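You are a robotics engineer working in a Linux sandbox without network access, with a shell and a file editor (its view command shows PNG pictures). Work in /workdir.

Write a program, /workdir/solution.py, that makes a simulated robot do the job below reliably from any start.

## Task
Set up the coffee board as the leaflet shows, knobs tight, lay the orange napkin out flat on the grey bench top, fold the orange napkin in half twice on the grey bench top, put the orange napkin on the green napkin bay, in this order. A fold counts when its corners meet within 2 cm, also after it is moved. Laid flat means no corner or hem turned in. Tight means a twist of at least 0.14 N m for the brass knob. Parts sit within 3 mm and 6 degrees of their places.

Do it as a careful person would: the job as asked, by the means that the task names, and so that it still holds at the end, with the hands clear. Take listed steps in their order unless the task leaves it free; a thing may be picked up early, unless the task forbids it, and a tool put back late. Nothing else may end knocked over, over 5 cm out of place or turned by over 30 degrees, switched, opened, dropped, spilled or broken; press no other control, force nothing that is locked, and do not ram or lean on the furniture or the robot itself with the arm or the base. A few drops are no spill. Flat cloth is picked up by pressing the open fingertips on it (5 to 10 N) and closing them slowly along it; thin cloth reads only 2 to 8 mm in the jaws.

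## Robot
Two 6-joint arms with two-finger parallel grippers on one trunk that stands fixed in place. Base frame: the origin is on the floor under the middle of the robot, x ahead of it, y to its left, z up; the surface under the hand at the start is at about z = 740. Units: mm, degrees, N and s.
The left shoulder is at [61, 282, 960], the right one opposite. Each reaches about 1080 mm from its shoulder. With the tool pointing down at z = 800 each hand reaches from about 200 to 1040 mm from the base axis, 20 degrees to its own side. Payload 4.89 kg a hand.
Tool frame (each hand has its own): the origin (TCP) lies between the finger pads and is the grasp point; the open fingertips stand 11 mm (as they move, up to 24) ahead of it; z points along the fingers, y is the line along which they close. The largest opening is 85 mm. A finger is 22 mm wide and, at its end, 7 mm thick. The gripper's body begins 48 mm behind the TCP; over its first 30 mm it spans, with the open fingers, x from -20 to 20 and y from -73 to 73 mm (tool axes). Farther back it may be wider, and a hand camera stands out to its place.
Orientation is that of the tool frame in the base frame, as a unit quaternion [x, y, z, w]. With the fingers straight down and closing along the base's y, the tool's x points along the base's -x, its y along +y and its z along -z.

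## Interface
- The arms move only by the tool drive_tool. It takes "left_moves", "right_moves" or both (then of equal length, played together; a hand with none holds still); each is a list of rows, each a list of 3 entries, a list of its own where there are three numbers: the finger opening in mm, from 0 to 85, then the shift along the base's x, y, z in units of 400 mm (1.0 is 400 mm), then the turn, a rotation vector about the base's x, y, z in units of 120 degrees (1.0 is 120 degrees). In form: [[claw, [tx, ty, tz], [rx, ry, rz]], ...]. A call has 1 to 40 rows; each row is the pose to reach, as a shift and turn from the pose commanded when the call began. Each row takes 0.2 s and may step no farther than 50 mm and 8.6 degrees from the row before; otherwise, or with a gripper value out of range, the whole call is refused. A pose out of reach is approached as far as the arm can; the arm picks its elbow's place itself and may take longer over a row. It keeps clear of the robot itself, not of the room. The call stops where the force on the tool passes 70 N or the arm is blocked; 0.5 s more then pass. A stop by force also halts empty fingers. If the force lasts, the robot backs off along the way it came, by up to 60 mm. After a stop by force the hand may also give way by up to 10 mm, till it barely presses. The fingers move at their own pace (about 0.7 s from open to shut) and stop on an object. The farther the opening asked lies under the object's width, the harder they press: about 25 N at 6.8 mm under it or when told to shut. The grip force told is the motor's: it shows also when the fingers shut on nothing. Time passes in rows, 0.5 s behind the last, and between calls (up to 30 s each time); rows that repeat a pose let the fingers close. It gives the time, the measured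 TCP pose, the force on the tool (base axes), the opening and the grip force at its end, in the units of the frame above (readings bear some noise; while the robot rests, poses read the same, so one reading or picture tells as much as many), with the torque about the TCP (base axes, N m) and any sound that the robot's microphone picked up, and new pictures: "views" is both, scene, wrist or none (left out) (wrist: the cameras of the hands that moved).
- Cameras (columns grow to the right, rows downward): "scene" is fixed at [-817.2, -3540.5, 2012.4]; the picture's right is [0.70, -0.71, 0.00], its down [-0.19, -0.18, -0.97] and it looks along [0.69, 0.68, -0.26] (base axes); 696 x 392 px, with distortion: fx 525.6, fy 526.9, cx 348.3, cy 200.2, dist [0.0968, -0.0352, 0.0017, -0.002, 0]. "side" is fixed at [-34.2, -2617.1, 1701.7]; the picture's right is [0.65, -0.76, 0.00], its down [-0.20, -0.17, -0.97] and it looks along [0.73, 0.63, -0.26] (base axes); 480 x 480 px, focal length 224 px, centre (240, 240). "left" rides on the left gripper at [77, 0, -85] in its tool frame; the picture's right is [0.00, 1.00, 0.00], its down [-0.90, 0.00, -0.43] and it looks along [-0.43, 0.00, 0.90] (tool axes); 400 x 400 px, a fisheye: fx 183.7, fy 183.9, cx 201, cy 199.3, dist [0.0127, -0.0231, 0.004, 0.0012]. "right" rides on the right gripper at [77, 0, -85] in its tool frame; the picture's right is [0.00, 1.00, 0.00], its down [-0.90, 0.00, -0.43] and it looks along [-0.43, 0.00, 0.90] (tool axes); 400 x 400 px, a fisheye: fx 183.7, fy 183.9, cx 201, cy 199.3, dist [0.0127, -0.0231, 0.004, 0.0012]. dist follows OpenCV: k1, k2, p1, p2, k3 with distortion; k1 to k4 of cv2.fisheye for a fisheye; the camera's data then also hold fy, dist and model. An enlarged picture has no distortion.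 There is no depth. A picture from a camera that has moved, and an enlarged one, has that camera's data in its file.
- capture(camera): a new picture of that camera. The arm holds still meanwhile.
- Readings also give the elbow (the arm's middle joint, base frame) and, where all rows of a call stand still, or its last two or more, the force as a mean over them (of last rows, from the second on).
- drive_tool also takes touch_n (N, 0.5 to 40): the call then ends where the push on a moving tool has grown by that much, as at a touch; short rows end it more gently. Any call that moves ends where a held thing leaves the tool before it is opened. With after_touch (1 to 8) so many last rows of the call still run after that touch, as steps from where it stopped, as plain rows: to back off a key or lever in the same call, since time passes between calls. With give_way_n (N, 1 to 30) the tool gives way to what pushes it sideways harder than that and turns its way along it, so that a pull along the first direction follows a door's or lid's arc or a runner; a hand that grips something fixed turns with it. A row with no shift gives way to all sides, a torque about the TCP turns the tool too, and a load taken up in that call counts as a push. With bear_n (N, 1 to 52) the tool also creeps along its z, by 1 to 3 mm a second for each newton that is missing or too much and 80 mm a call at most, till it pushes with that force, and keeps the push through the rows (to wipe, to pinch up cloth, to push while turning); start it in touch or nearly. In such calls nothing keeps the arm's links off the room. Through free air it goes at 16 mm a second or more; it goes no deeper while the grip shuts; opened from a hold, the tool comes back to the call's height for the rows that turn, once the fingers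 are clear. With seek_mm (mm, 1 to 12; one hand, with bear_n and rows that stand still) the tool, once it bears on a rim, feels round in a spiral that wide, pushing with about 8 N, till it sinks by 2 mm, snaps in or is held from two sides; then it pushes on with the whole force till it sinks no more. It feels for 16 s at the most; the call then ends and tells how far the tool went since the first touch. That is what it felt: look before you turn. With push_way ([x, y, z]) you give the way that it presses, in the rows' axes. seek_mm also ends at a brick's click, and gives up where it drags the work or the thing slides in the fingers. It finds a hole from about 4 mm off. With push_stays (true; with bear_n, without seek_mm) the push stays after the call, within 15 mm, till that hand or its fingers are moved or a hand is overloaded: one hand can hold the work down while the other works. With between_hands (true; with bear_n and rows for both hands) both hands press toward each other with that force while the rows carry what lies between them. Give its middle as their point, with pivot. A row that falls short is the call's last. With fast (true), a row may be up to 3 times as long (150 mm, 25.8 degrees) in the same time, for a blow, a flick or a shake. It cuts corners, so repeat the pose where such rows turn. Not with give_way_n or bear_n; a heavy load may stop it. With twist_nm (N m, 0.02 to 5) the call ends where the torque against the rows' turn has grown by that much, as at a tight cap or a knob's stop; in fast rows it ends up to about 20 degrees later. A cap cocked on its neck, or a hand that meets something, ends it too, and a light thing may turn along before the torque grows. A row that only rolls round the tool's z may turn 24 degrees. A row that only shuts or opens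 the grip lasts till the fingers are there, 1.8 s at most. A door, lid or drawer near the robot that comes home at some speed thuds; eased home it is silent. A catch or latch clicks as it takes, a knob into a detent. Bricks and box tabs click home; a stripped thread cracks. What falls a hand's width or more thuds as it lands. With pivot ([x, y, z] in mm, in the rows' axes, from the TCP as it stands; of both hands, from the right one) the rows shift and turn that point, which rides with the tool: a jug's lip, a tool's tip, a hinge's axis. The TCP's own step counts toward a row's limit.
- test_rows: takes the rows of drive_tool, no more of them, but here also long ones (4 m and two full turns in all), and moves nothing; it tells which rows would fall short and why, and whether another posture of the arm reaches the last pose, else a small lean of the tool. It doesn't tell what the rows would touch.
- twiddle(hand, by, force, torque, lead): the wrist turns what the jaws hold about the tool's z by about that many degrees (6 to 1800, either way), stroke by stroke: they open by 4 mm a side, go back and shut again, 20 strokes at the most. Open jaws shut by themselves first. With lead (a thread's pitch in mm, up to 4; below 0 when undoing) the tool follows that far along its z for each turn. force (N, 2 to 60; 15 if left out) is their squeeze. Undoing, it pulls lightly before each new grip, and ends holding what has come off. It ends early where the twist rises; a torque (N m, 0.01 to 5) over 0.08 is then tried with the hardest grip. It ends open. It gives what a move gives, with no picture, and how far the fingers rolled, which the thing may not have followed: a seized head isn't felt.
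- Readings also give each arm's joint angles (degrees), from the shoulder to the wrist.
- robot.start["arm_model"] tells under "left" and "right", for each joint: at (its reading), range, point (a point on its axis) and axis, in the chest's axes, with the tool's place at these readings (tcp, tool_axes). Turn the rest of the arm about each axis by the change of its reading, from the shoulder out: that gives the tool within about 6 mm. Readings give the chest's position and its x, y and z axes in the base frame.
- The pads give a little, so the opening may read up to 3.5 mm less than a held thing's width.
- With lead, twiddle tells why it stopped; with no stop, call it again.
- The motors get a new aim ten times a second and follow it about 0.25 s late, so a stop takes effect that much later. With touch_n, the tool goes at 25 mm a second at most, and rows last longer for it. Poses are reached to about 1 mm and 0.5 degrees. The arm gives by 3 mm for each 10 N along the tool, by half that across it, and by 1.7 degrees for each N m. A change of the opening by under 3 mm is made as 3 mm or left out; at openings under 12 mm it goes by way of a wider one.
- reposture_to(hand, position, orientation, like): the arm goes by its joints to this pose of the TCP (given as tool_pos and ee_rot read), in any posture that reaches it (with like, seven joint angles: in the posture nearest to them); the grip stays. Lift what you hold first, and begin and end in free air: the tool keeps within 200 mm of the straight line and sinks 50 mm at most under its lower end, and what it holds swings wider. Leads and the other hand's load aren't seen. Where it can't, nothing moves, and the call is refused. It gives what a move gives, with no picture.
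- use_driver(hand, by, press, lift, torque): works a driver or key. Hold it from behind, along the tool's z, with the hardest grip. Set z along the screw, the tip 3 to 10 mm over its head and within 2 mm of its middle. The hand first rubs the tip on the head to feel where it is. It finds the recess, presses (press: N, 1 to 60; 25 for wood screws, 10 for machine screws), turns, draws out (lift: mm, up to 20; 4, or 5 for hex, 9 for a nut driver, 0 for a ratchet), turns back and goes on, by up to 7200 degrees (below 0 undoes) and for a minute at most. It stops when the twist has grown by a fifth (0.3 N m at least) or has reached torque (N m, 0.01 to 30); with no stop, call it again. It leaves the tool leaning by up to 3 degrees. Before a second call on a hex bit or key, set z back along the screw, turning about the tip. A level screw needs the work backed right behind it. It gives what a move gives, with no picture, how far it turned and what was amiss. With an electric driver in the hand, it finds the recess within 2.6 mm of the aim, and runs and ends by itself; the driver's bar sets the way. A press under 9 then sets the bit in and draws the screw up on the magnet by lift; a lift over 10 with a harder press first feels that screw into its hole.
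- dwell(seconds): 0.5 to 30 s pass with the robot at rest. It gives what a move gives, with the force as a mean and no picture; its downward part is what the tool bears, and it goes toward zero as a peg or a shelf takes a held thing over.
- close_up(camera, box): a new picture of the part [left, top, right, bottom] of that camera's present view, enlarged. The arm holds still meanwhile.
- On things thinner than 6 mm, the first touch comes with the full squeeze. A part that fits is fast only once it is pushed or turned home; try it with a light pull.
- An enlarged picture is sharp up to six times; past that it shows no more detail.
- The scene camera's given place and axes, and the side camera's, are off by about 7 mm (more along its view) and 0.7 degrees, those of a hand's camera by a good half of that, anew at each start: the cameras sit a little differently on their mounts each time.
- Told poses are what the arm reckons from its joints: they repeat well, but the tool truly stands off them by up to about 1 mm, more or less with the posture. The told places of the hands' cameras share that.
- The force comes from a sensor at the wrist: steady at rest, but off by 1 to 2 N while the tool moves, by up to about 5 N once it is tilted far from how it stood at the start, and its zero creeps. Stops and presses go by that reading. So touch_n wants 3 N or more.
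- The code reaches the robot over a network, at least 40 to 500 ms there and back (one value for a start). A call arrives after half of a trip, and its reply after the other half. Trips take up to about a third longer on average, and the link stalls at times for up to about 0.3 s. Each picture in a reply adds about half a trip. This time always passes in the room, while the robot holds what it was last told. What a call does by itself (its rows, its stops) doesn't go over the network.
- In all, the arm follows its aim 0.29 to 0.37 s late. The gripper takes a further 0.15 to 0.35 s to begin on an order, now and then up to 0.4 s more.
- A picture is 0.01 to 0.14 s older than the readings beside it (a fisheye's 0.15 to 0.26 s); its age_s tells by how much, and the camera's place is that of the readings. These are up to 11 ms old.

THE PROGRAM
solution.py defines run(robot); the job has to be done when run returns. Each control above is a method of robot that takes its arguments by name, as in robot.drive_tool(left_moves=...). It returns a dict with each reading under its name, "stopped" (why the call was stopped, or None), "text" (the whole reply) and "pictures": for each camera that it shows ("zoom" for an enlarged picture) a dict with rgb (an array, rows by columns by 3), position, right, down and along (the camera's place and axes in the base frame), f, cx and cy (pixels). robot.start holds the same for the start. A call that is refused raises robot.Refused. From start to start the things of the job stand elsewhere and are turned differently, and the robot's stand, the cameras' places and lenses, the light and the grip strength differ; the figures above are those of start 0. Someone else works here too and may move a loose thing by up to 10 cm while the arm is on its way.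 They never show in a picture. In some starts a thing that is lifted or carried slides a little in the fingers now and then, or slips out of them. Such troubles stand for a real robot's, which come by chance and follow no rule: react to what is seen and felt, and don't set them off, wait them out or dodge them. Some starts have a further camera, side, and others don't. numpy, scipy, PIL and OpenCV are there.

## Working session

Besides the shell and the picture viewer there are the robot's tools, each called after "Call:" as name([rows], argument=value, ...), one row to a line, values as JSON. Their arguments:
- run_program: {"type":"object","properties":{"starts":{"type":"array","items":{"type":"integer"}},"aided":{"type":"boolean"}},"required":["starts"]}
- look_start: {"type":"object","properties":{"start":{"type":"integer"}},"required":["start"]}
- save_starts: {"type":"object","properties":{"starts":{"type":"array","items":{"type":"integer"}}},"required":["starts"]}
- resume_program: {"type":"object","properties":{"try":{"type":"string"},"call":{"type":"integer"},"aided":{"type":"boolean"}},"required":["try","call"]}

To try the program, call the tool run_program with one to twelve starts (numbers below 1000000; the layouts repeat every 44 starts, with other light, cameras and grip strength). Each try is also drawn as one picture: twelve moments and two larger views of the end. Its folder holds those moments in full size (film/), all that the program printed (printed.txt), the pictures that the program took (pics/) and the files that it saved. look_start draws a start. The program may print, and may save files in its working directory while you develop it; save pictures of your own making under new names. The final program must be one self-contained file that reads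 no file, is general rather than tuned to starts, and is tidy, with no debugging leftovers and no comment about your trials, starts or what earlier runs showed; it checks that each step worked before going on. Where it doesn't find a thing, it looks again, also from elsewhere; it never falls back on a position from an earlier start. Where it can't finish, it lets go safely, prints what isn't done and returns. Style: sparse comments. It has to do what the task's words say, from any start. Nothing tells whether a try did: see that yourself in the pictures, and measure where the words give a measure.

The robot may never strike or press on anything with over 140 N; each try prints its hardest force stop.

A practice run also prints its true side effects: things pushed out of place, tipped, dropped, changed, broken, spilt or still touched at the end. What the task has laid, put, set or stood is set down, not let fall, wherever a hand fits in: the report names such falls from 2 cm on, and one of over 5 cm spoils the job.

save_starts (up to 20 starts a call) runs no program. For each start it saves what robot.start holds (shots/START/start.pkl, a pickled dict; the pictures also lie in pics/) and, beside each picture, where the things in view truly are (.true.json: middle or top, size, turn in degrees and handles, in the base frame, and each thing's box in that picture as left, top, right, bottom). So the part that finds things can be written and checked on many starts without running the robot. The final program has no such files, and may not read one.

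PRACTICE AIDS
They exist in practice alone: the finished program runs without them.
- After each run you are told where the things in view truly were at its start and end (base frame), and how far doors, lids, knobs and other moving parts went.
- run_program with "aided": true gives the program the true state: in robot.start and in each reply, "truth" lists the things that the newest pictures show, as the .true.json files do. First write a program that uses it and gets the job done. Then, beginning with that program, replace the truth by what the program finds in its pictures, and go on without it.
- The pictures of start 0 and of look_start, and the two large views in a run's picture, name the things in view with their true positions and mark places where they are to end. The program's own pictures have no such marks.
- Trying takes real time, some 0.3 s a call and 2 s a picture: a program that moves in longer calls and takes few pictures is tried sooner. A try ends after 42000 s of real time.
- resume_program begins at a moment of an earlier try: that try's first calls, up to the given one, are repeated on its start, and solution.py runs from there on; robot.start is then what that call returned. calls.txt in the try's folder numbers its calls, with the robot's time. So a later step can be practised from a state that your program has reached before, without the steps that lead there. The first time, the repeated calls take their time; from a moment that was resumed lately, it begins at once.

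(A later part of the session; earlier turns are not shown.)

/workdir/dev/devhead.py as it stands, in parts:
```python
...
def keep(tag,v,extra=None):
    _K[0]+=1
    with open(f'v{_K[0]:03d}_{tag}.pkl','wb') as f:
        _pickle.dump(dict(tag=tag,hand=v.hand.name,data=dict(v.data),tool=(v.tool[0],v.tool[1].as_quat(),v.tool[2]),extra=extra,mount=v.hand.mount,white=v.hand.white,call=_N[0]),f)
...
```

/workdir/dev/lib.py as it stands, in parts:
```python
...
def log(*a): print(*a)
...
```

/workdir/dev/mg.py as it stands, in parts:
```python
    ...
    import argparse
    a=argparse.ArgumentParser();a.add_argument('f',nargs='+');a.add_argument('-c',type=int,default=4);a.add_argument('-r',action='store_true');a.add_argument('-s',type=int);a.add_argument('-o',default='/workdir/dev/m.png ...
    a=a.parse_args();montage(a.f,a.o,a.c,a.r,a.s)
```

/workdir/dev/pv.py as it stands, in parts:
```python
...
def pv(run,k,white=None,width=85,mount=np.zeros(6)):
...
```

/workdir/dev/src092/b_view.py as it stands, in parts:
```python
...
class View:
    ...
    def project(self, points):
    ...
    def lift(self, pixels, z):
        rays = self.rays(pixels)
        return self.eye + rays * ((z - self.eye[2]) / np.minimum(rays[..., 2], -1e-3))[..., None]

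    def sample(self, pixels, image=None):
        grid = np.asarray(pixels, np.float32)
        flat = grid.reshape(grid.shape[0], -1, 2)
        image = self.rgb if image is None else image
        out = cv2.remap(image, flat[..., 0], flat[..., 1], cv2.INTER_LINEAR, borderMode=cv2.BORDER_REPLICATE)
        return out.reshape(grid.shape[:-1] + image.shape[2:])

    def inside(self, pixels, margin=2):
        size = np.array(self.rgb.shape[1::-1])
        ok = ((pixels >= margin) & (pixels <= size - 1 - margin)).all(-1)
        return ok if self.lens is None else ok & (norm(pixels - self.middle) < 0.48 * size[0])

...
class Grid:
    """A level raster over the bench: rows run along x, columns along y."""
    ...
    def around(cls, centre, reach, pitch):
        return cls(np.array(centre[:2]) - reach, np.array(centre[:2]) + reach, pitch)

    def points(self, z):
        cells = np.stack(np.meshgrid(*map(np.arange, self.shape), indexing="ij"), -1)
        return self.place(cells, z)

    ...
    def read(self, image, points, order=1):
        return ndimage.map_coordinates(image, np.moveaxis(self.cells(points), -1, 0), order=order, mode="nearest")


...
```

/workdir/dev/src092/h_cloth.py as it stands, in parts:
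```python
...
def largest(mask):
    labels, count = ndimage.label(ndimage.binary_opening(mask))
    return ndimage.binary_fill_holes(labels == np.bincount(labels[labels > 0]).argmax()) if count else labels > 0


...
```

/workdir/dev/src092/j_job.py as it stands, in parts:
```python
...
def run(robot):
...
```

```bash
cd /workdir && cat > dev/stages.py <<'E'
import sys
exec(open('/workdir/dev/pv.py').read())
def stages(run):
    out=[]
    for f in sorted(glob.glob(f'/workdir/runs/{run}/pics/*_zoom.png'),key=lambda f:int(os.path.basename(f).split('_')[0]))[-70:]:
        k=int(os.path.basename(f).split('_')[0]); v=pv(run,k)
        if v.eye[2]<1060: continue
        c=v.lift(np.array(v.rgb.shape[1::-1])/2,742); g=Grid.around(c,260,2.); P=g.points(742); im=v.sample(v.project(P))
        m=largest((np.log((im[...,0]+5)/(im[...,1]+5))>0.33)&v.inside(v.project(P),2))
        if m.any(): out.append((k,m.sum()*4/272**2,P[m].mean(0),v))
    flat=[o for o in out if o[1]>0.9][-1]; half=[o for o in out if o[0]>flat[0]][0]; quarter=[o for o in out if o[0]>half[0] and o[1]<0.33][0]
    ims=[]
    for (k,s,c,v),r in zip((flat,half,quarter,out[-1]),(175,175,110,125)):
        g=Grid.around(c,r,r/130); im=v.sample(v.project(g.points(742)))[:260,:260][::-1,::-1,::-1].astype(np.uint8).copy()
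        cv2.putText(im,f'{run[-3:]} #{k} {s:.2f}',(2,14),0,.5,(255,0,0),1); ims.append(im)
    return np.vstack(ims)
cv2.imwrite(sys.argv[1],np.hstack([stages(r) for r in sys.argv[2:]]))
E
python3 dev/stages.py dev/st1.png 092_start{162,163,164,165,166,167}; python3 dev/stages.py dev/st2.png 092_start{168,170,171,172,173}
```

```text
Traceback (most recent call last):
  File "/workdir/dev/stages.py", line 17, in <module>
    cv2.imwrite(sys.argv[1],np.hstack([stages(r) for r in sys.argv[2:]]))
                                       ~~~~~~^^^
  File "/workdir/dev/stages.py", line 11, in stages
    flat=[o for o in out if o[1]>0.9][-1]; half=[o for o in out if o[0]>flat[0]][0]; quarter=[o for o in out if o[0]>half[0] and o[1]<0.33][0]
         ~~~~~~~~~~~~~~~~~~~~~~~~~~~~^^^^
IndexError: list index out of range
Traceback (most recent call last):
  File "/workdir/dev/stages.py", line 17, in <module>
    cv2.imwrite(sys.argv[1],np.hstack([stages(r) for r in sys.argv[2:]]))
                                       ~~~~~~^^^
  File "/workdir/dev/stages.py", line 11, in stages
    flat=[o for o in out if o[1]>0.9][-1]; half=[o for o in out if o[0]>flat[0]][0]; quarter=[o for o in out if o[0]>half[0] and o[1]<0.33][0]
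         ~~~~~~~~~~~~~~~~~~~~~~~~~~~~^^^^
IndexError: list index out of range
```

View /workdir/dev/st1.png

```text
The path /workdir/dev/st1.png does not exist. Please provide a valid path.
```

View /workdir/dev/st2.png

```text
The path /workdir/dev/st2.png does not exist. Please provide a valid path.
```

```bash
cd /workdir && for i in 162 166; do ls runs/092_start$i/pics | grep png | sort -n | tr '\n' ' ' | sed 's/.png//g'; echo; echo; done; ls runs/092_start162/film
```

```text
000_left 000_right 000_scene 000_side 005_left 006_zoom 007_zoom 010_zoom 013_zoom 015_zoom 019_zoom 022_zoom 025_zoom 028_left 029_zoom 030_zoom 031_zoom 032_zoom 033_zoom 035_zoom 036_zoom 037_zoom 038_zoom 039_zoom 042_left 043_zoom 047_zoom 049_zoom 052_zoom 056_zoom 059_zoom 063_zoom 067_right 068_zoom 069_zoom 071_zoom 072_zoom 073_zoom 075_right 079_zoom 087_zoom 088_zoom 134_zoom 135_zoom 138_zoom 145_zoom 146_zoom 187_zoom 188_zoom 191_zoom 197_zoom 198_zoom 208_zoom 209_zoom 212_zoom 218_zoom 219_zoom 229_zoom 230_zoom 232_zoom 239_zoom 240_zoom 241_zoom 253_zoom 254_zoom 256_zoom 262_zoom 263_zoom 264_zoom 277_zoom 278_zoom 280_zoom 286_zoom 287_zoom 288_zoom 297_zoom 298_zoom 300_zoom 307_zoom 308_zoom 317_zoom 318_zoom 320_zoom 327_zoom 328_zoom 334_zoom 335_zoom 337_zoom 343_zoom 344_zoom 354_zoom 355_zoom 357_zoom 363_zoom 364_zoom 374_zoom 375_zoom 377_zoom 383_zoom 384_zoom 385_zoom 392_zoom 395_zoom 396_zoom 398_zoom 402_zoom 403_right 405_zoom 406_zoom 424_zoom 425_zoom 436_zoom 437_zoom 449_zoom 450_zoom 461_zoom 462_zoom 464_zoom 465_zoom 473_zoom 474_zoom 480_zoom 481_zoom 487_zoom 488_zoom 500_zoom 501_zoom 507_zoom 508_zoom 514_zoom 515_zoom 527_zoom 528_zoom 534_zoom 535_zoom 541_zoom 542_zoom 550_zoom 551_zoom 553_zoom 554_zoom 562_zoom 563_zoom 575_zoom 576_zoom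 586_zoom 587_zoom 590_zoom 593_zoom 600_zoom 601_zoom 614_zoom 615_zoom 624_zoom 625_zoom 628_zoom 639_zoom 653_zoom 654_zoom 665_zoom 666_zoom 678_zoom 679_zoom 685_zoom 686_zoom 693_zoom 694_zoom 701_zoom 702_zoom 708_zoom 709_zoom 716_zoom 717_zoom 728_zoom 729_zoom 735_zoom 736_zoom 742_zoom 743_zoom 755_zoom 756_zoom 762_zoom 763_zoom 771_zoom 772_zoom 780_zoom 781_zoom 792_zoom 793_zoom 800_zoom 801_zoom 809_zoom 810_zoom 821_zoom 822_zoom 828_zoom 829_zoom 841_zoom 842_zoom 848_zoom 849_zoom 855_zoom 856_zoom 867_zoom 868_zoom 874_zoom 875_zoom 881_zoom 882_zoom 894_zoom 895_zoom 901_zoom 902_zoom 913_zoom 914_zoom 920_zoom 921_zoom 929_zoom 930_zoom 939_zoom 940_zoom 951_zoom 952_zoom 958_zoom 959_zoom 967_zoom 968_zoom 979_zoom 980_zoom 986_zoom 987_zoom 999_zoom 1000_zoom 1006_zoom 1007_zoom 1013_zoom 1014_zoom 1020_zoom 1021_zoom 1032_zoom 1033_zoom 1035_zoom 1036_zoom 1044_zoom 1045_zoom 1057_zoom 1058_zoom 1067_zoom 1068_zoom 1071_zoom 1082_zoom 1085_zoom 1092_zoom 1093_zoom 1106_zoom 1107_zoom 1116_zoom 1117_zoom 1120_zoom 1122_left 1123_zoom 1129_zoom 1130_zoom 1149_zoom 1151_zoom 1153_zoom 

000_left 000_right 000_scene 000_side 005_left 006_zoom 007_zoom 009_zoom 012_zoom 014_zoom 018_zoom 021_zoom 024_zoom 027_left 028_zoom 029_zoom 030_zoom 031_zoom 032_zoom 033_zoom 034_zoom 035_zoom 038_left 042_zoom 044_zoom 047_zoom 051_zoom 054_zoom 058_zoom 062_right 063_zoom 064_zoom 065_zoom 066_zoom 067_zoom 070_right 075_zoom 082_zoom 083_zoom 106_zoom 107_zoom 110_zoom 117_zoom 118_zoom 152_zoom 153_zoom 155_zoom 162_zoom 163_zoom 173_zoom 174_zoom 177_zoom 183_zoom 184_zoom 194_zoom 195_zoom 199_zoom 205_zoom 206_right 216_zoom 222_zoom 223_zoom 224_zoom 240_zoom 241_zoom 244_zoom 250_zoom 251_right 260_zoom 266_zoom 267_zoom 268_zoom 284_zoom 285_zoom 287_zoom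 293_zoom 294_zoom 295_zoom 304_zoom 305_zoom 307_zoom 314_zoom 315_zoom 324_zoom 325_zoom 327_zoom 333_zoom 334_zoom 341_zoom 342_zoom 344_zoom 350_zoom 351_zoom 356_zoom 357_zoom 363_zoom 364_zoom 367_zoom 373_zoom 374_zoom 383_zoom 384_zoom 386_zoom 392_zoom 393_zoom 394_zoom 402_zoom 405_zoom 406_zoom 408_zoom 411_zoom 412_right 414_zoom 415_zoom 427_zoom 428_zoom 439_zoom 440_zoom 452_zoom 453_zoom 459_zoom 460_zoom 462_zoom 463_zoom 470_zoom 471_zoom 484_zoom 485_zoom 494_zoom 495_zoom 499_zoom 502_zoom 509_zoom 510_zoom 523_zoom 524_zoom 533_zoom 534_zoom 537_zoom 539_left 540_zoom 546_zoom 547_zoom 565_zoom 567_zoom 569_zoom 

00_0s.png
01_54s.png
02_113s.png
03_212s.png
04_331s.png
05_673s.png
06_1005s.png
07_1244s.png
08_1538s.png
09_1999s.png
10_2460s.png
11_2903s.png
```

```bash
cd /workdir && python3 - <<'E'
s=open('dev/stages.py').read()
s=s.replace("m=largest((np.log((im[...,0]+5)/(im[...,1]+5))>0.33)&v.inside(v.project(P),2))","red=np.log((im[...,0]+5)/(im[...,1]+5)); ok=v.inside(v.project(P),2); m=largest((red>np.percentile(red[ok],15)+0.24)&ok)")
s=s.replace("    flat=[o","    print(run,[(o[0],round(float(o[1]),2)) for o in out[-22:]])\n    flat=[o")
s=s.replace("half=[o for o in out if o[0]>flat[0]][0]","half=[o for o in out if o[0]>flat[0] and o[1]<0.6][0]")
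open('dev/stages.py','w').write(s)
E
python3 dev/stages.py dev/st1.png 092_start{162,163,164,165,166,167} | cut -c1-330; python3 dev/stages.py dev/st2.png 092_start{168,170,171,172,173} | cut -c1-330
```

```text
092_start162 [(1007, 0.81), (1013, 0.97), (1014, 0.93), (1020, 0.74), (1021, 0.77), (1032, 0.83), (1033, 0.84), (1035, 0.81), (1036, 0.83), (1044, 0.82), (1045, 0.84), (1067, 0.51), (1068, 0.49), (1092, 0.51), (1093, 0.49), (1116, 0.26), (1117, 0.25), (1123, 0.97), (1129, 0.26), (1130, 0.25), (1149, 0.28), (1153, 0.29)]
092_start163 [(498, 0.97), (509, 0.82), (510, 0.86), (516, 0.83), (517, 0.88), (529, 0.84), (530, 0.88), (532, 0.85), (533, 0.88), (540, 0.84), (541, 0.89), (564, 0.52), (565, 0.51), (579, 0.52), (580, 0.52), (602, 0.26), (603, 0.27), (610, 0.39), (616, 0.27), (617, 0.27), (635, 0.29), (639, 0.29)]
092_start164 [(639, 0.85), (645, 0.75), (646, 0.79), (658, 0.81), (659, 0.85), (667, 0.8), (668, 0.85), (670, 0.8), (671, 0.85), (678, 0.81), (679, 0.85), (702, 0.49), (703, 0.51), (716, 0.49), (717, 0.51), (740, 0.25), (741, 0.26), (747, 0.45), (753, 0.25), (754, 0.27), (772, 0.27), (776, 0.27)]
092_start168 [(487, 0.72), (494, 0.77), (495, 0.77), (506, 0.8), (507, 0.81), (513, 0.82), (514, 0.84), (516, 0.82), (517, 0.83), (525, 0.82), (526, 0.82), (549, 0.49), (550, 0.5), (563, 0.5), (564, 0.5), (587, 0.26), (588, 0.26), (594, 0.96), (600, 0.26), (601, 0.26), (620, 0.3), (624, 0.3)]
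092_start170 [(999, 0.81), (1010, 0.86), (1011, 0.89), (1019, 0.84), (1020, 0.89), (1028, 0.84), (1029, 0.88), (1031, 0.84), (1032, 0.87), (1040, 0.85), (1041, 0.89), (1063, 0.52), (1064, 0.55), (1089, 0.52), (1090, 0.55), (1113, 0.27), (1114, 0.29), (1120, 0.46), (1126, 0.27), (1127, 0.29), (1145, 0.29), (1149, 0.29)]
092_start171 [(505, 0.81), (511, 0.84), (512, 0.85), (524, 0.81), (525, 0.8), (531, 0.84), (532, 0.84), (534, 0.83), (535, 0.83), (542, 0.84), (543, 0.84), (566, 0.52), (567, 0.51), (581, 0.52), (582, 0.51), (604, 0.26), (605, 0.26), (612, 0.99), (618, 0.27), (619, 0.26), (638, 0.32), (642, 0.32)]
092_start172 [(708, 0.85), (716, 0.91), (717, 0.84), (725, 0.88), (726, 0.83), (733, 0.88), (734, 0.84), (736, 0.89), (737, 0.83), (744, 0.9), (745, 0.85), (767, 0.52), (768, 0.5), (793, 0.41), (794, 0.51), (817, 0.27), (818, 0.26), (824, 1.1), (830, 0.27), (831, 0.26), (849, 0.48), (853, 0.46)]
092_start173 [(535, 0.83), (541, 0.83), (542, 0.85), (553, 0.86), (554, 0.86), (556, 0.83), (557, 0.85), (565, 0.83), (566, 0.85), (589, 0.51), (590, 0.52), (603, 0.51), (604, 0.52), (627, 0.27), (628, 0.26), (634, 0.94), (640, 0.26), (641, 0.27), (650, 0.26), (651, 0.27), (669, 0.28), (673, 0.28)]Traceback (most recent call last):
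  File "/workdir/dev/stages.py", line 18, in <module>
    cv2.imwrite(sys.argv[1],np.hstack([stages(r) for r in sys.argv[2:]]))
                                       ~~~~~~^^^
  File "/workdir/dev/stages.py", line 12, in stages
    flat=[o for o in out if o[1]>0.9][-1]; half=[o for o in out if o[0]>flat[0] and o[1]<0.6][0]; quarter=[o for o in out if o[0]>half[0] and o[1]<0.33][0]
         ~~~~~~~~~~~~~~~~~~~~~~~~~~~~^^^^
IndexError: list index out of range
```

```bash
cd /workdir && python3 - <<'E'
s=open('dev/stages.py').read()
a=s.index("    print(run,"); b=s.index("        cv2.putText")
s=s[:a]+'''    i=len(out)-11-2*(run[-3:]=='173'); ims=[]
    for j,r in zip((i-4,i,i+4,len(out)-1),(175,175,110,125)):
        k,s,c,_=out[j]; g=Grid.around(c,r,r/130)
        two=[o[3].sample(o[3].project(g.points(742)))[:260,:260][::-1,::-1,::-1] for o in out[j:j+2]]
        dark=ndimage.binary_dilation(two[0].max(-1)<0.55*two[-1].max(-1),iterations=2)
        im=np.where(dark[...,None],two[-1],two[0]).astype(np.uint8).copy()
'''+s[b:]
s=s.replace(" #{k} {s:.2f}"," #{k}")
open('dev/stages.py','w').write(s)
E
python3 dev/stages.py dev/st1.png 092_start{162,163,164,165,166,167}; python3 dev/stages.py dev/st2.png 092_start{168,170,171,172,173}
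```

```text
(no output)
```

View /workdir/dev/st1.png

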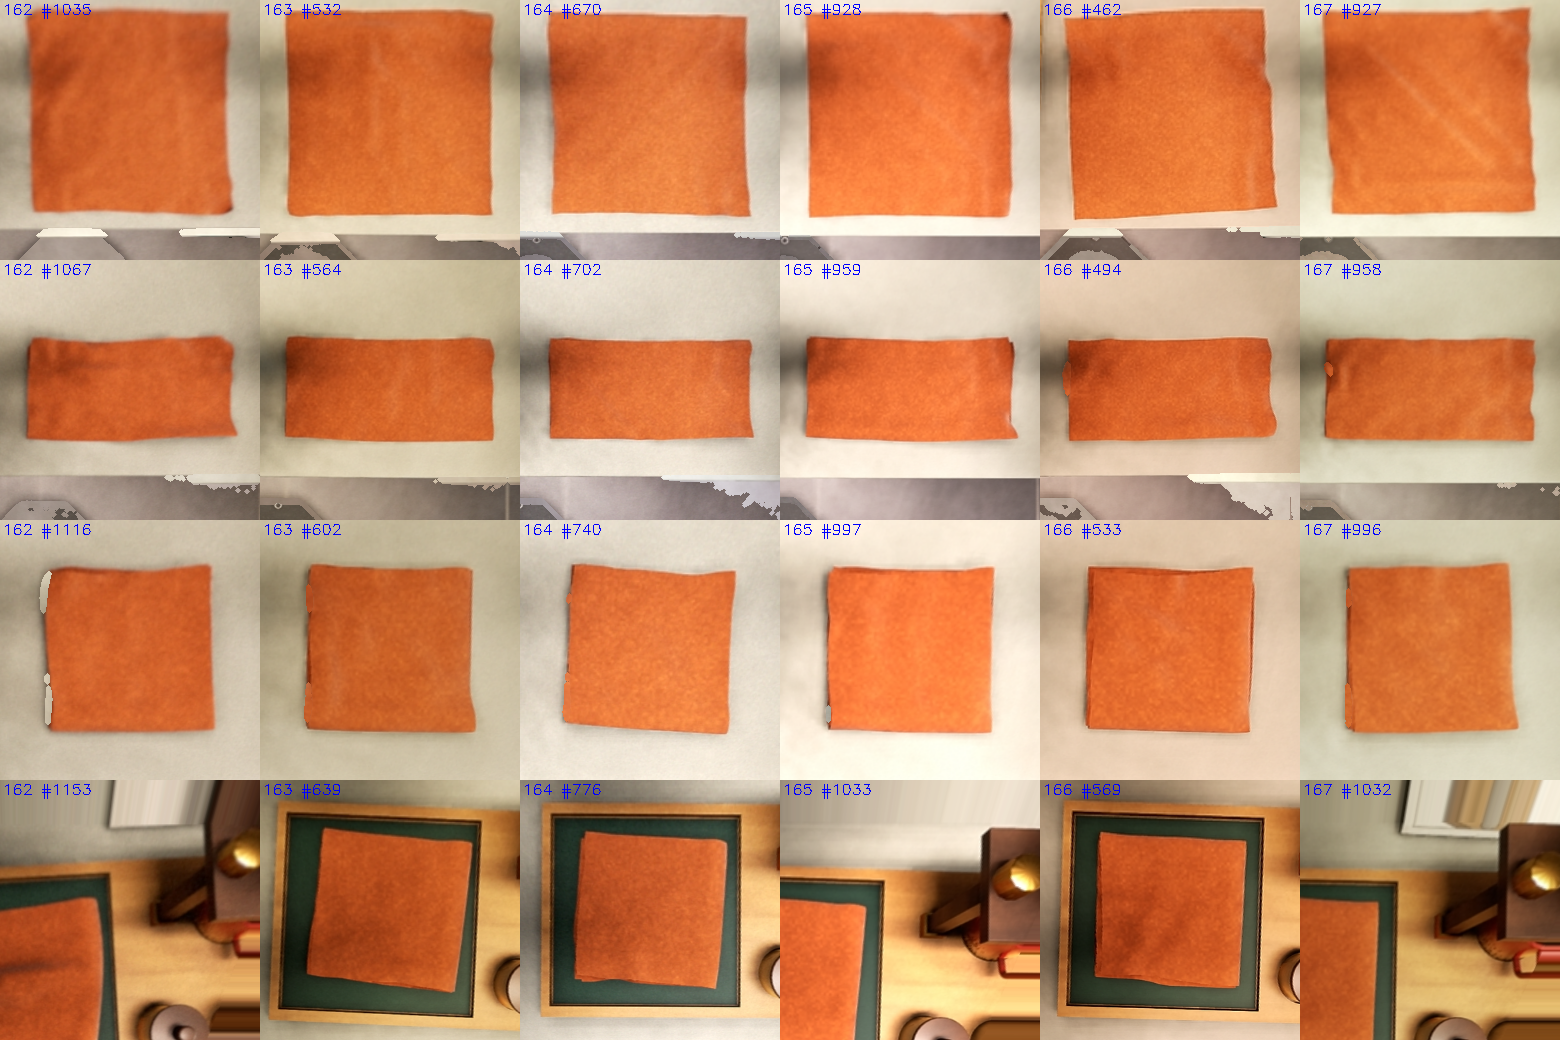

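View /workdir/dev/st2.png

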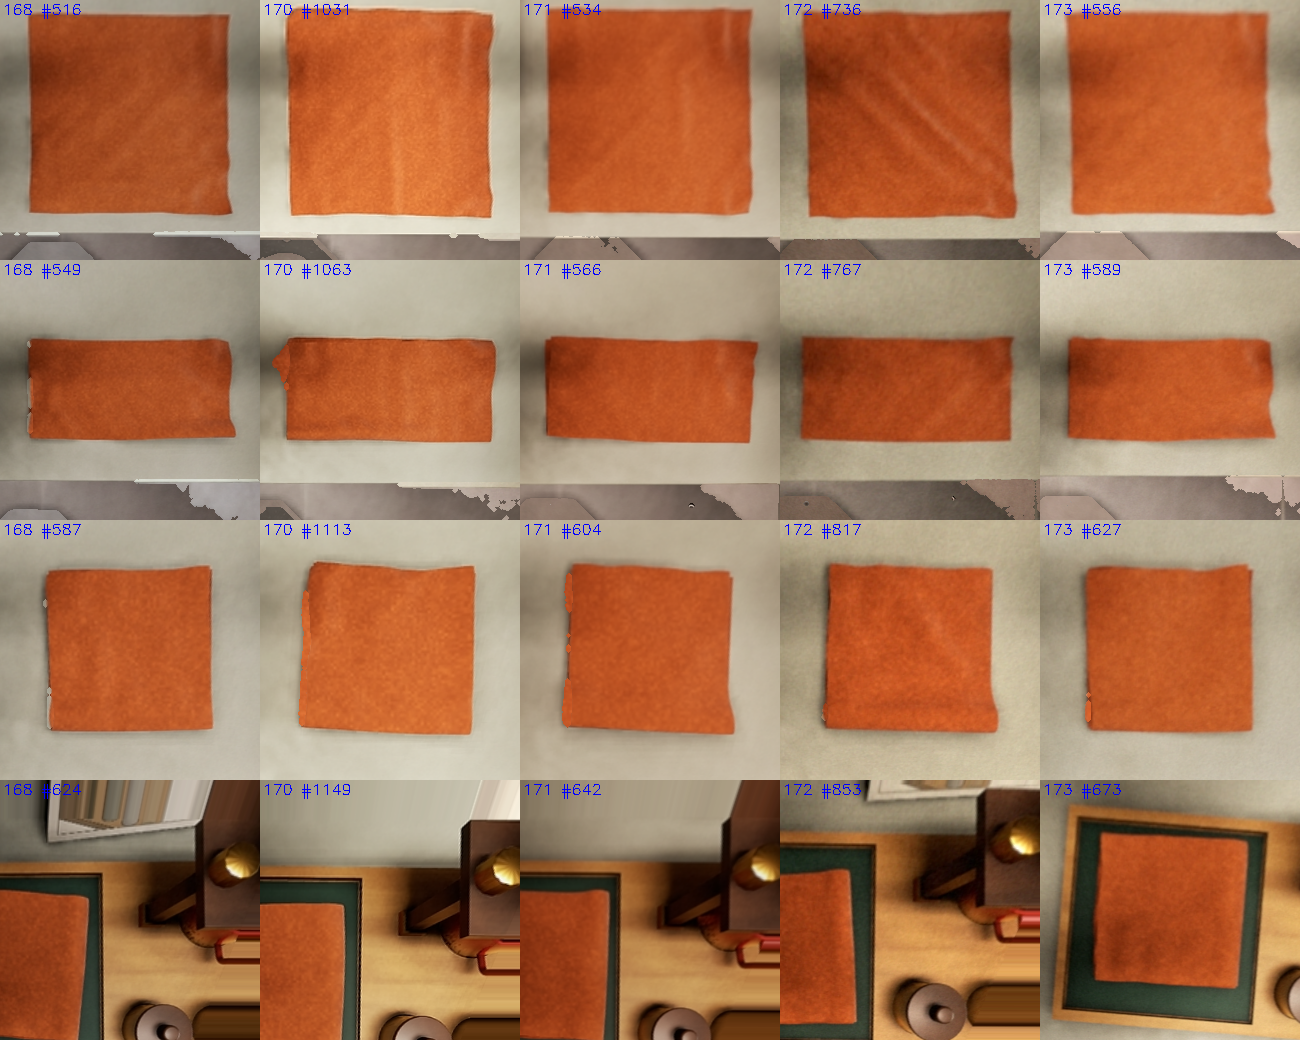

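```bash
cd /workdir && cat > /tmp/z.py <<'E'
exec(open('/workdir/dev/pv.py').read())
rows=[]
for run,ks,d in (('092_start162',(1032,1033,1044,1045),(-1,-1,0)),('092_start165',(925,926,936,937),(1,-1,0))):
    ims=[]
    names=sorted(int(os.path.basename(f).split('_')[0]) for f in glob.glob(f'/workdir/runs/{run}/pics/*_zoom.png')); print([n for n in names if abs(n-ks[0])<45])
    for k in ks:
        v=pv(run,k); c=v.lift(np.array(v.rgb.shape[1::-1])/2,742); g=Grid.around(c,260,2.); P=g.points(742); im=v.sample(v.project(P))
        red=np.log((im[...,0]+5)/(im[...,1]+5)); ok=v.inside(v.project(P),2); m=largest((red>np.percentile(red[ok],15)+0.24)&ok)
        p=P[m][(P[m]@np.array(d)).argmax()]; print(k,p,v.eye.round()); g=Grid.around(p-15*np.array(d),45,0.25); im=v.sample(v.project(g.points(742)))[:360,:360][::-1,::-1,::-1].astype(np.uint8).copy()
        cv2.putText(im,f'{run[-3:]} #{k}',(2,14),0,.5,(255,0,0),1); cv2.line(im,(10,350),(50,350),(255,0,0),2); ims.append(im)
    rows.append(np.hstack(ims))
cv2.imwrite('/workdir/dev/m.png',np.vstack(rows))
E
python3 /tmp/z.py
```

```text
[999, 1000, 1006, 1007, 1013, 1014, 1020, 1021, 1032, 1033, 1035, 1036, 1044, 1045, 1057, 1058, 1067, 1068, 1071]
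1032 [454.   -75.67 742.  ] [ 529.  202. 1124.]
1033 [441.56 -73.01 742.  ] [ 528.  -97. 1124.]
1044 [ 458.65 -180.    742.  ] [ 532.   89. 1124.]
1045 [ 451.01 -184.06  742.  ] [ 531. -209. 1124.]
[887, 888, 896, 897, 905, 906, 912, 913, 925, 926, 928, 929, 936, 937, 949, 950, 959, 960, 963, 966]
925 [ 678.33 -343.23  742.  ] [ 529.  -57. 1124.]
926 [ 680.97 -352.45  742.  ] [ 528. -356. 1124.]
936 [ 679.9 -394.4  742. ] [ 531. -111. 1124.]
937 [ 679.93 -402.17  742.  ] [ 530. -410. 1124.]
```

View /workdir/dev/m.png

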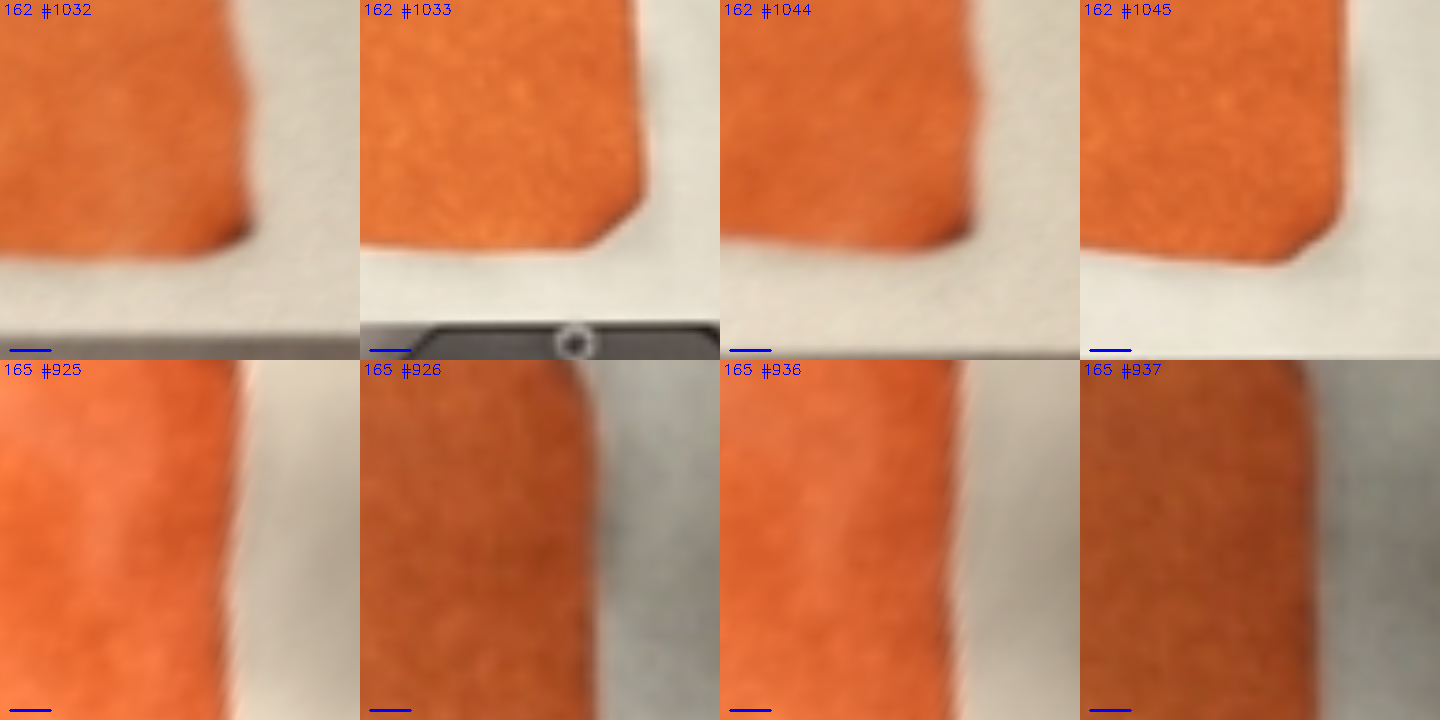

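```bash
cd /workdir && sed -i 's/g=Grid.around(c,260,2.)/g=Grid.around(c,400,2.)/; s/(.092_start162.,(1032,1033,1044,1045),(-1,-1,0))/("092_start165",(896,897,912,913),(1,-1,0))/; s/(925,926,936,937),(1,-1,0)))/(925,926,936,937),(1,-1,0)))/' /tmp/z.py && python3 /tmp/z.py; cat > /tmp/z2.py <<'E'
exec(open('/workdir/dev/pv.py').read())
run='092_start165'; ims=[]
names=sorted(int(os.path.basename(f).split('_')[0]) for f in glob.glob(f'/workdir/runs/{run}/pics/*_zoom.png'))
for k in [n for n in names if n>420 and n+1 in names]:
    v=pv(run,k)
    if v.eye[2]<1100: continue
    w=pv(run,k+1); g=Grid.around((v.eye+w.eye)/2+[60,0,0],195,2.); im=v.sample(v.project(g.points(742)))[:195,:195][::-1,::-1,::-1].astype(np.uint8).copy(); cv2.putText(im,f'#{k}',(2,14),0,.5,(255,0,0),1); ims.append(im)
ims=ims[-48:]; ims+=[ims[0]*0]*(-len(ims)%8)
cv2.imwrite('/workdir/dev/m2.png',np.vstack([np.hstack(ims[i:i+8]) for i in range(0,len(ims),8)]))
E
python3 /tmp/z2.py
```

```text
[855, 856, 867, 868, 875, 876, 887, 888, 896, 897, 905, 906, 912, 913, 925, 926, 928, 929, 936, 937]
896 [ 710.44 -328.56  742.  ] [ 527.  -51. 1124.]
897 [ 711.29 -336.86  742.  ] [ 526. -349. 1124.]
912 [ 718.69 -333.62  742.  ] [ 529.  -57. 1124.]
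913 [ 712.37 -339.68  742.  ] [ 528. -354. 1123.]
[887, 888, 896, 897, 905, 906, 912, 913, 925, 926, 928, 929, 936, 937, 949, 950, 959, 960, 963, 966]
925 [ 718.33 -339.23  742.  ] [ 529.  -57. 1124.]
926 [ 712.97 -344.45  742.  ] [ 528. -356. 1124.]
936 [ 717.9 -392.4  742. ] [ 531. -111. 1124.]
937 [ 715.93 -394.17  742.  ] [ 530. -410. 1124.]
```

View /workdir/dev/m.png

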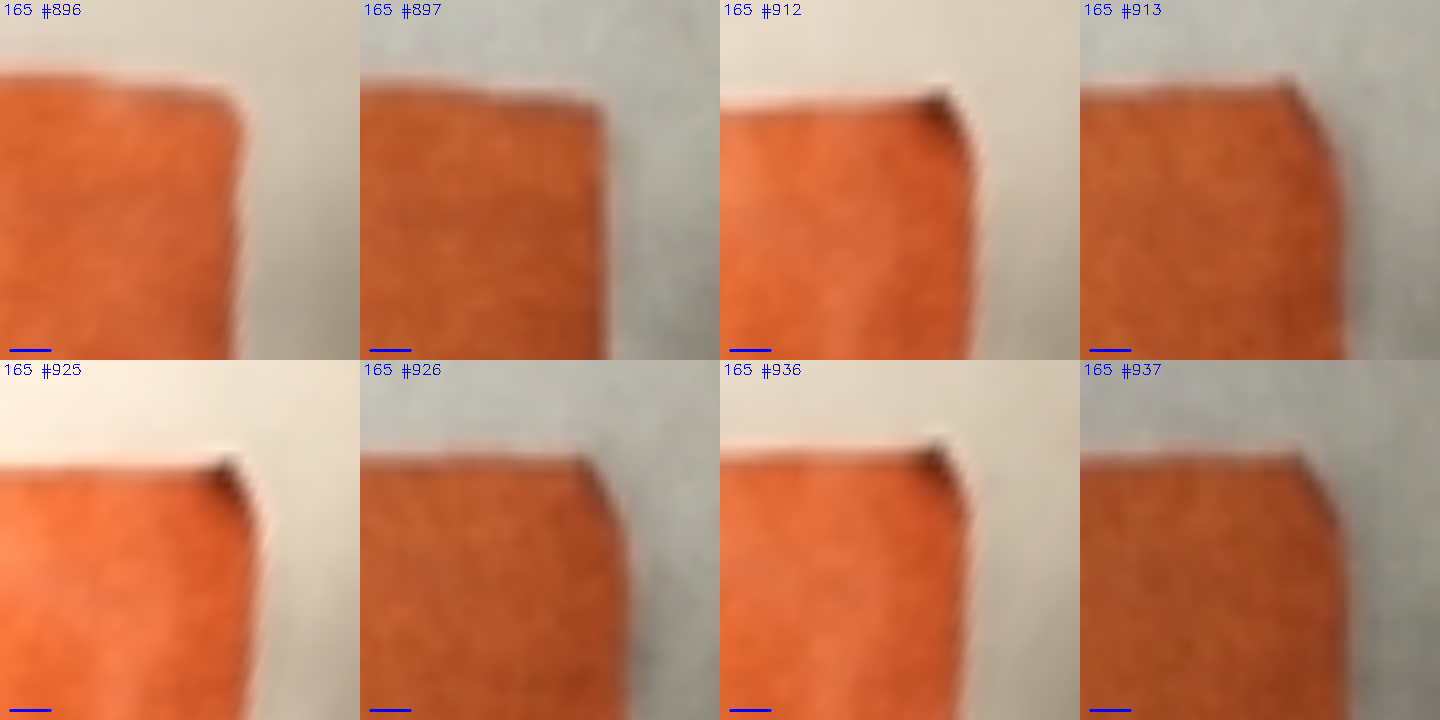

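View /workdir/dev/m2.png

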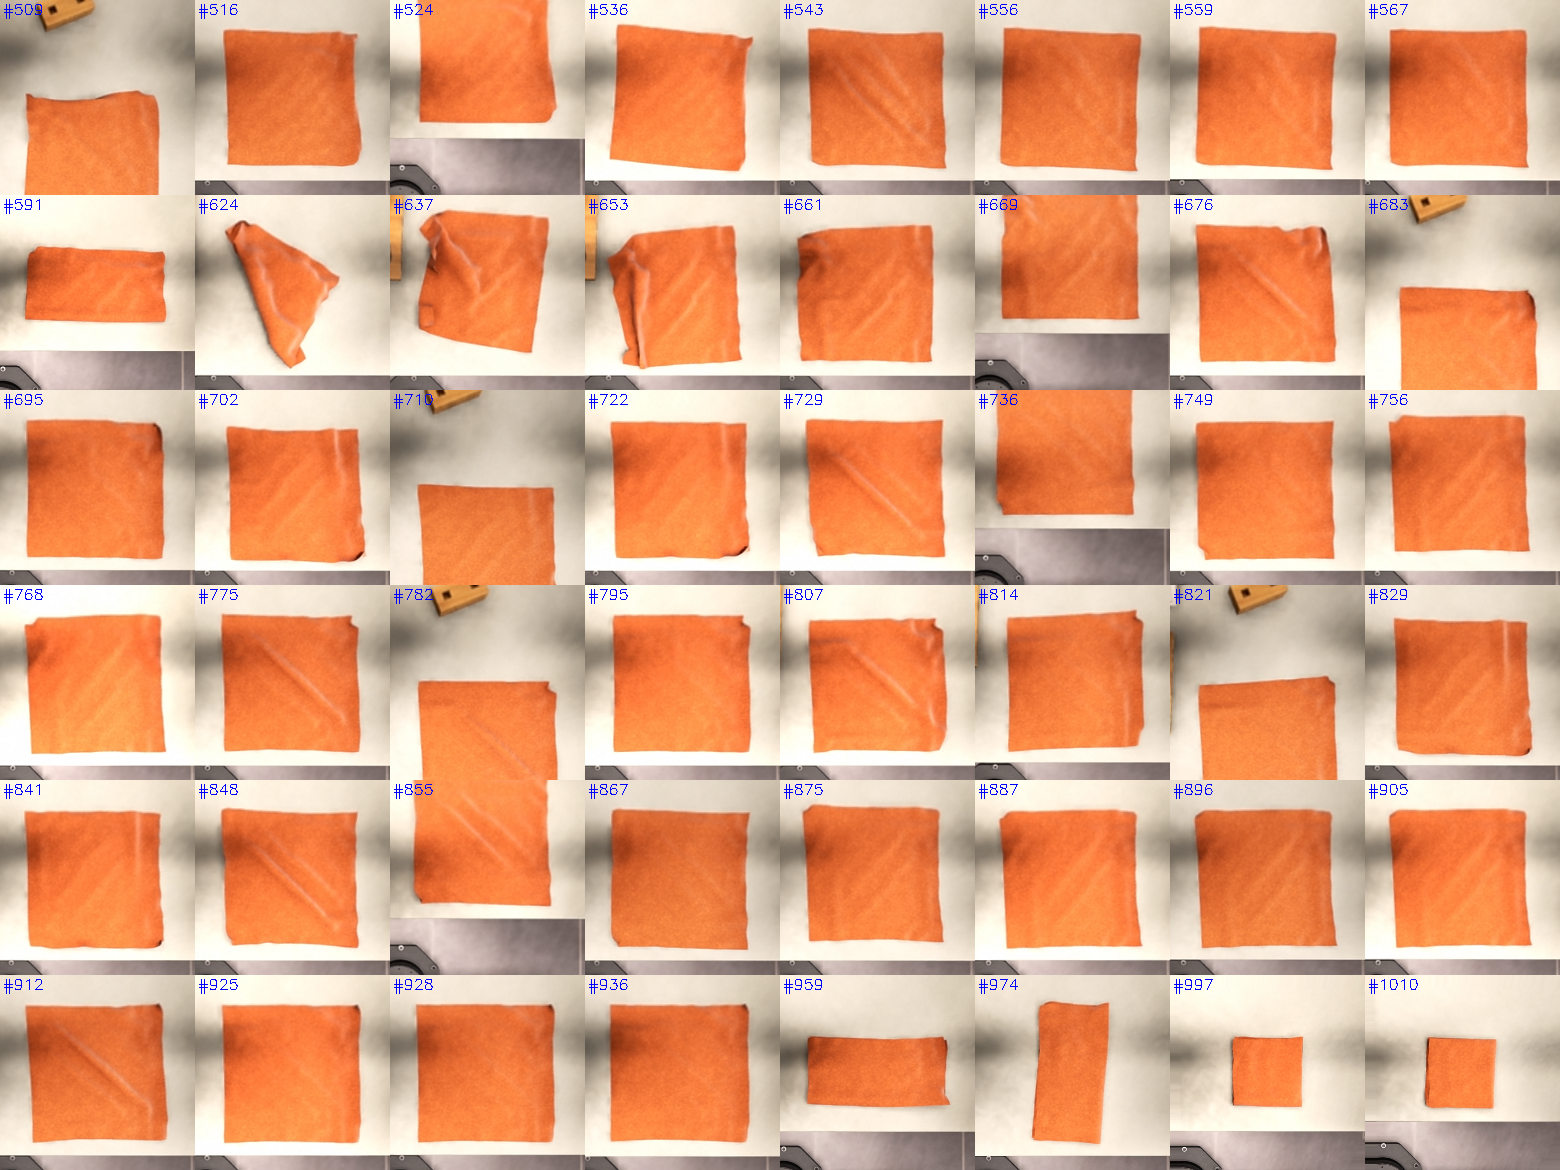

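```bash
cd /workdir
cmp solution.py dev/sol092.py && grep -c "#dev\|log(\|keep(" solution.py; grep -n "log(" solution.py | cut -c1-120; grep -n "#" solution.py | cut -c1-200
```

```text
2
303:        colour = np.log((self.sample(self.project(points)) / self.hand.white + 0.04) / 1.04)
1898:    lines = 1.7 * ndimage.gaussian_laplace(np.log(view.rgb[..., 0] + 10), 1.3)
23:# ---------------------------------------------------------------- geometry
67:# ---------------------------------------------------------------- arms
230:# ---------------------------------------------------------------- pictures
355:    if name == "gleam":  # yellower than the napkin
395:# ---------------------------------------------------------------- edge models
580:# ---------------------------------------------------------------- the things
690:# Where its long sides cannot be got at, the bridge is held between its big hole and one end.
767:# ---------------------------------------------------------------- what stands where
774:        self.home, self.missed = None, []  # where it stood before it was set aside, and the grips that failed
867:        self.napkin, self.hems = None, 0.0  # the napkin's middle, and the way that its loose corners point
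1004:            if kind is KNOB:  # where its top glares, its sides still gleam
1017:# ---------------------------------------------------------------- moving about
1103:# ---------------------------------------------------------------- finding what has fallen or been moved
1133:    return score - 0.12 * (place.lean > 100 and kind.upright not in (KNOB, POST)), place  # pots fall foot first
1297:# ---------------------------------------------------------------- handling rigid parts
1321:        # Beside a fallen thing, the fingertips must stay above whatever lies lower than its axis.
1465:        # Held by its short knob, it tips between the pads where its plug meets the rim.
1591:            # It may have caught the thread, and would then pull the post out.
1803:# ---------------------------------------------------------------- seeing cloth
1806:QUARTERS = np.array([(-1, 1, 0), (1, 1, 0), (1, -1, 0), (-1, -1, 0)], float)  # near left, far left, far right, near right
1909:# ---------------------------------------------------------------- moving the hands on cloth
2011:        hand.tare = (hand.tare + np.clip(hand.force[2], -1.5, 4)) / 2  # the force sensor's zero creeps
2140:# ---------------------------------------------------------------- gripping cloth by its faces
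2144:    across = np.interp(point[1] * hand.side, (-190, -90), (1, 0))  # reaching across, the wrist nears the bench and its stop
2168:# ---------------------------------------------------------------- laying the napkin flat
2387:# ---------------------------------------------------------------- folding and stowing it
2389:# The upper layers creep back when they are let go and carried, so each hand lays them this much farther in each fold.
2444:    tips[:, 1] -= np.array([0.5, -0.5]) * (3 + 6 * folds)  # a taut hem would spring aside when it is let go
2578:# ---------------------------------------------------------------- the whole job
```

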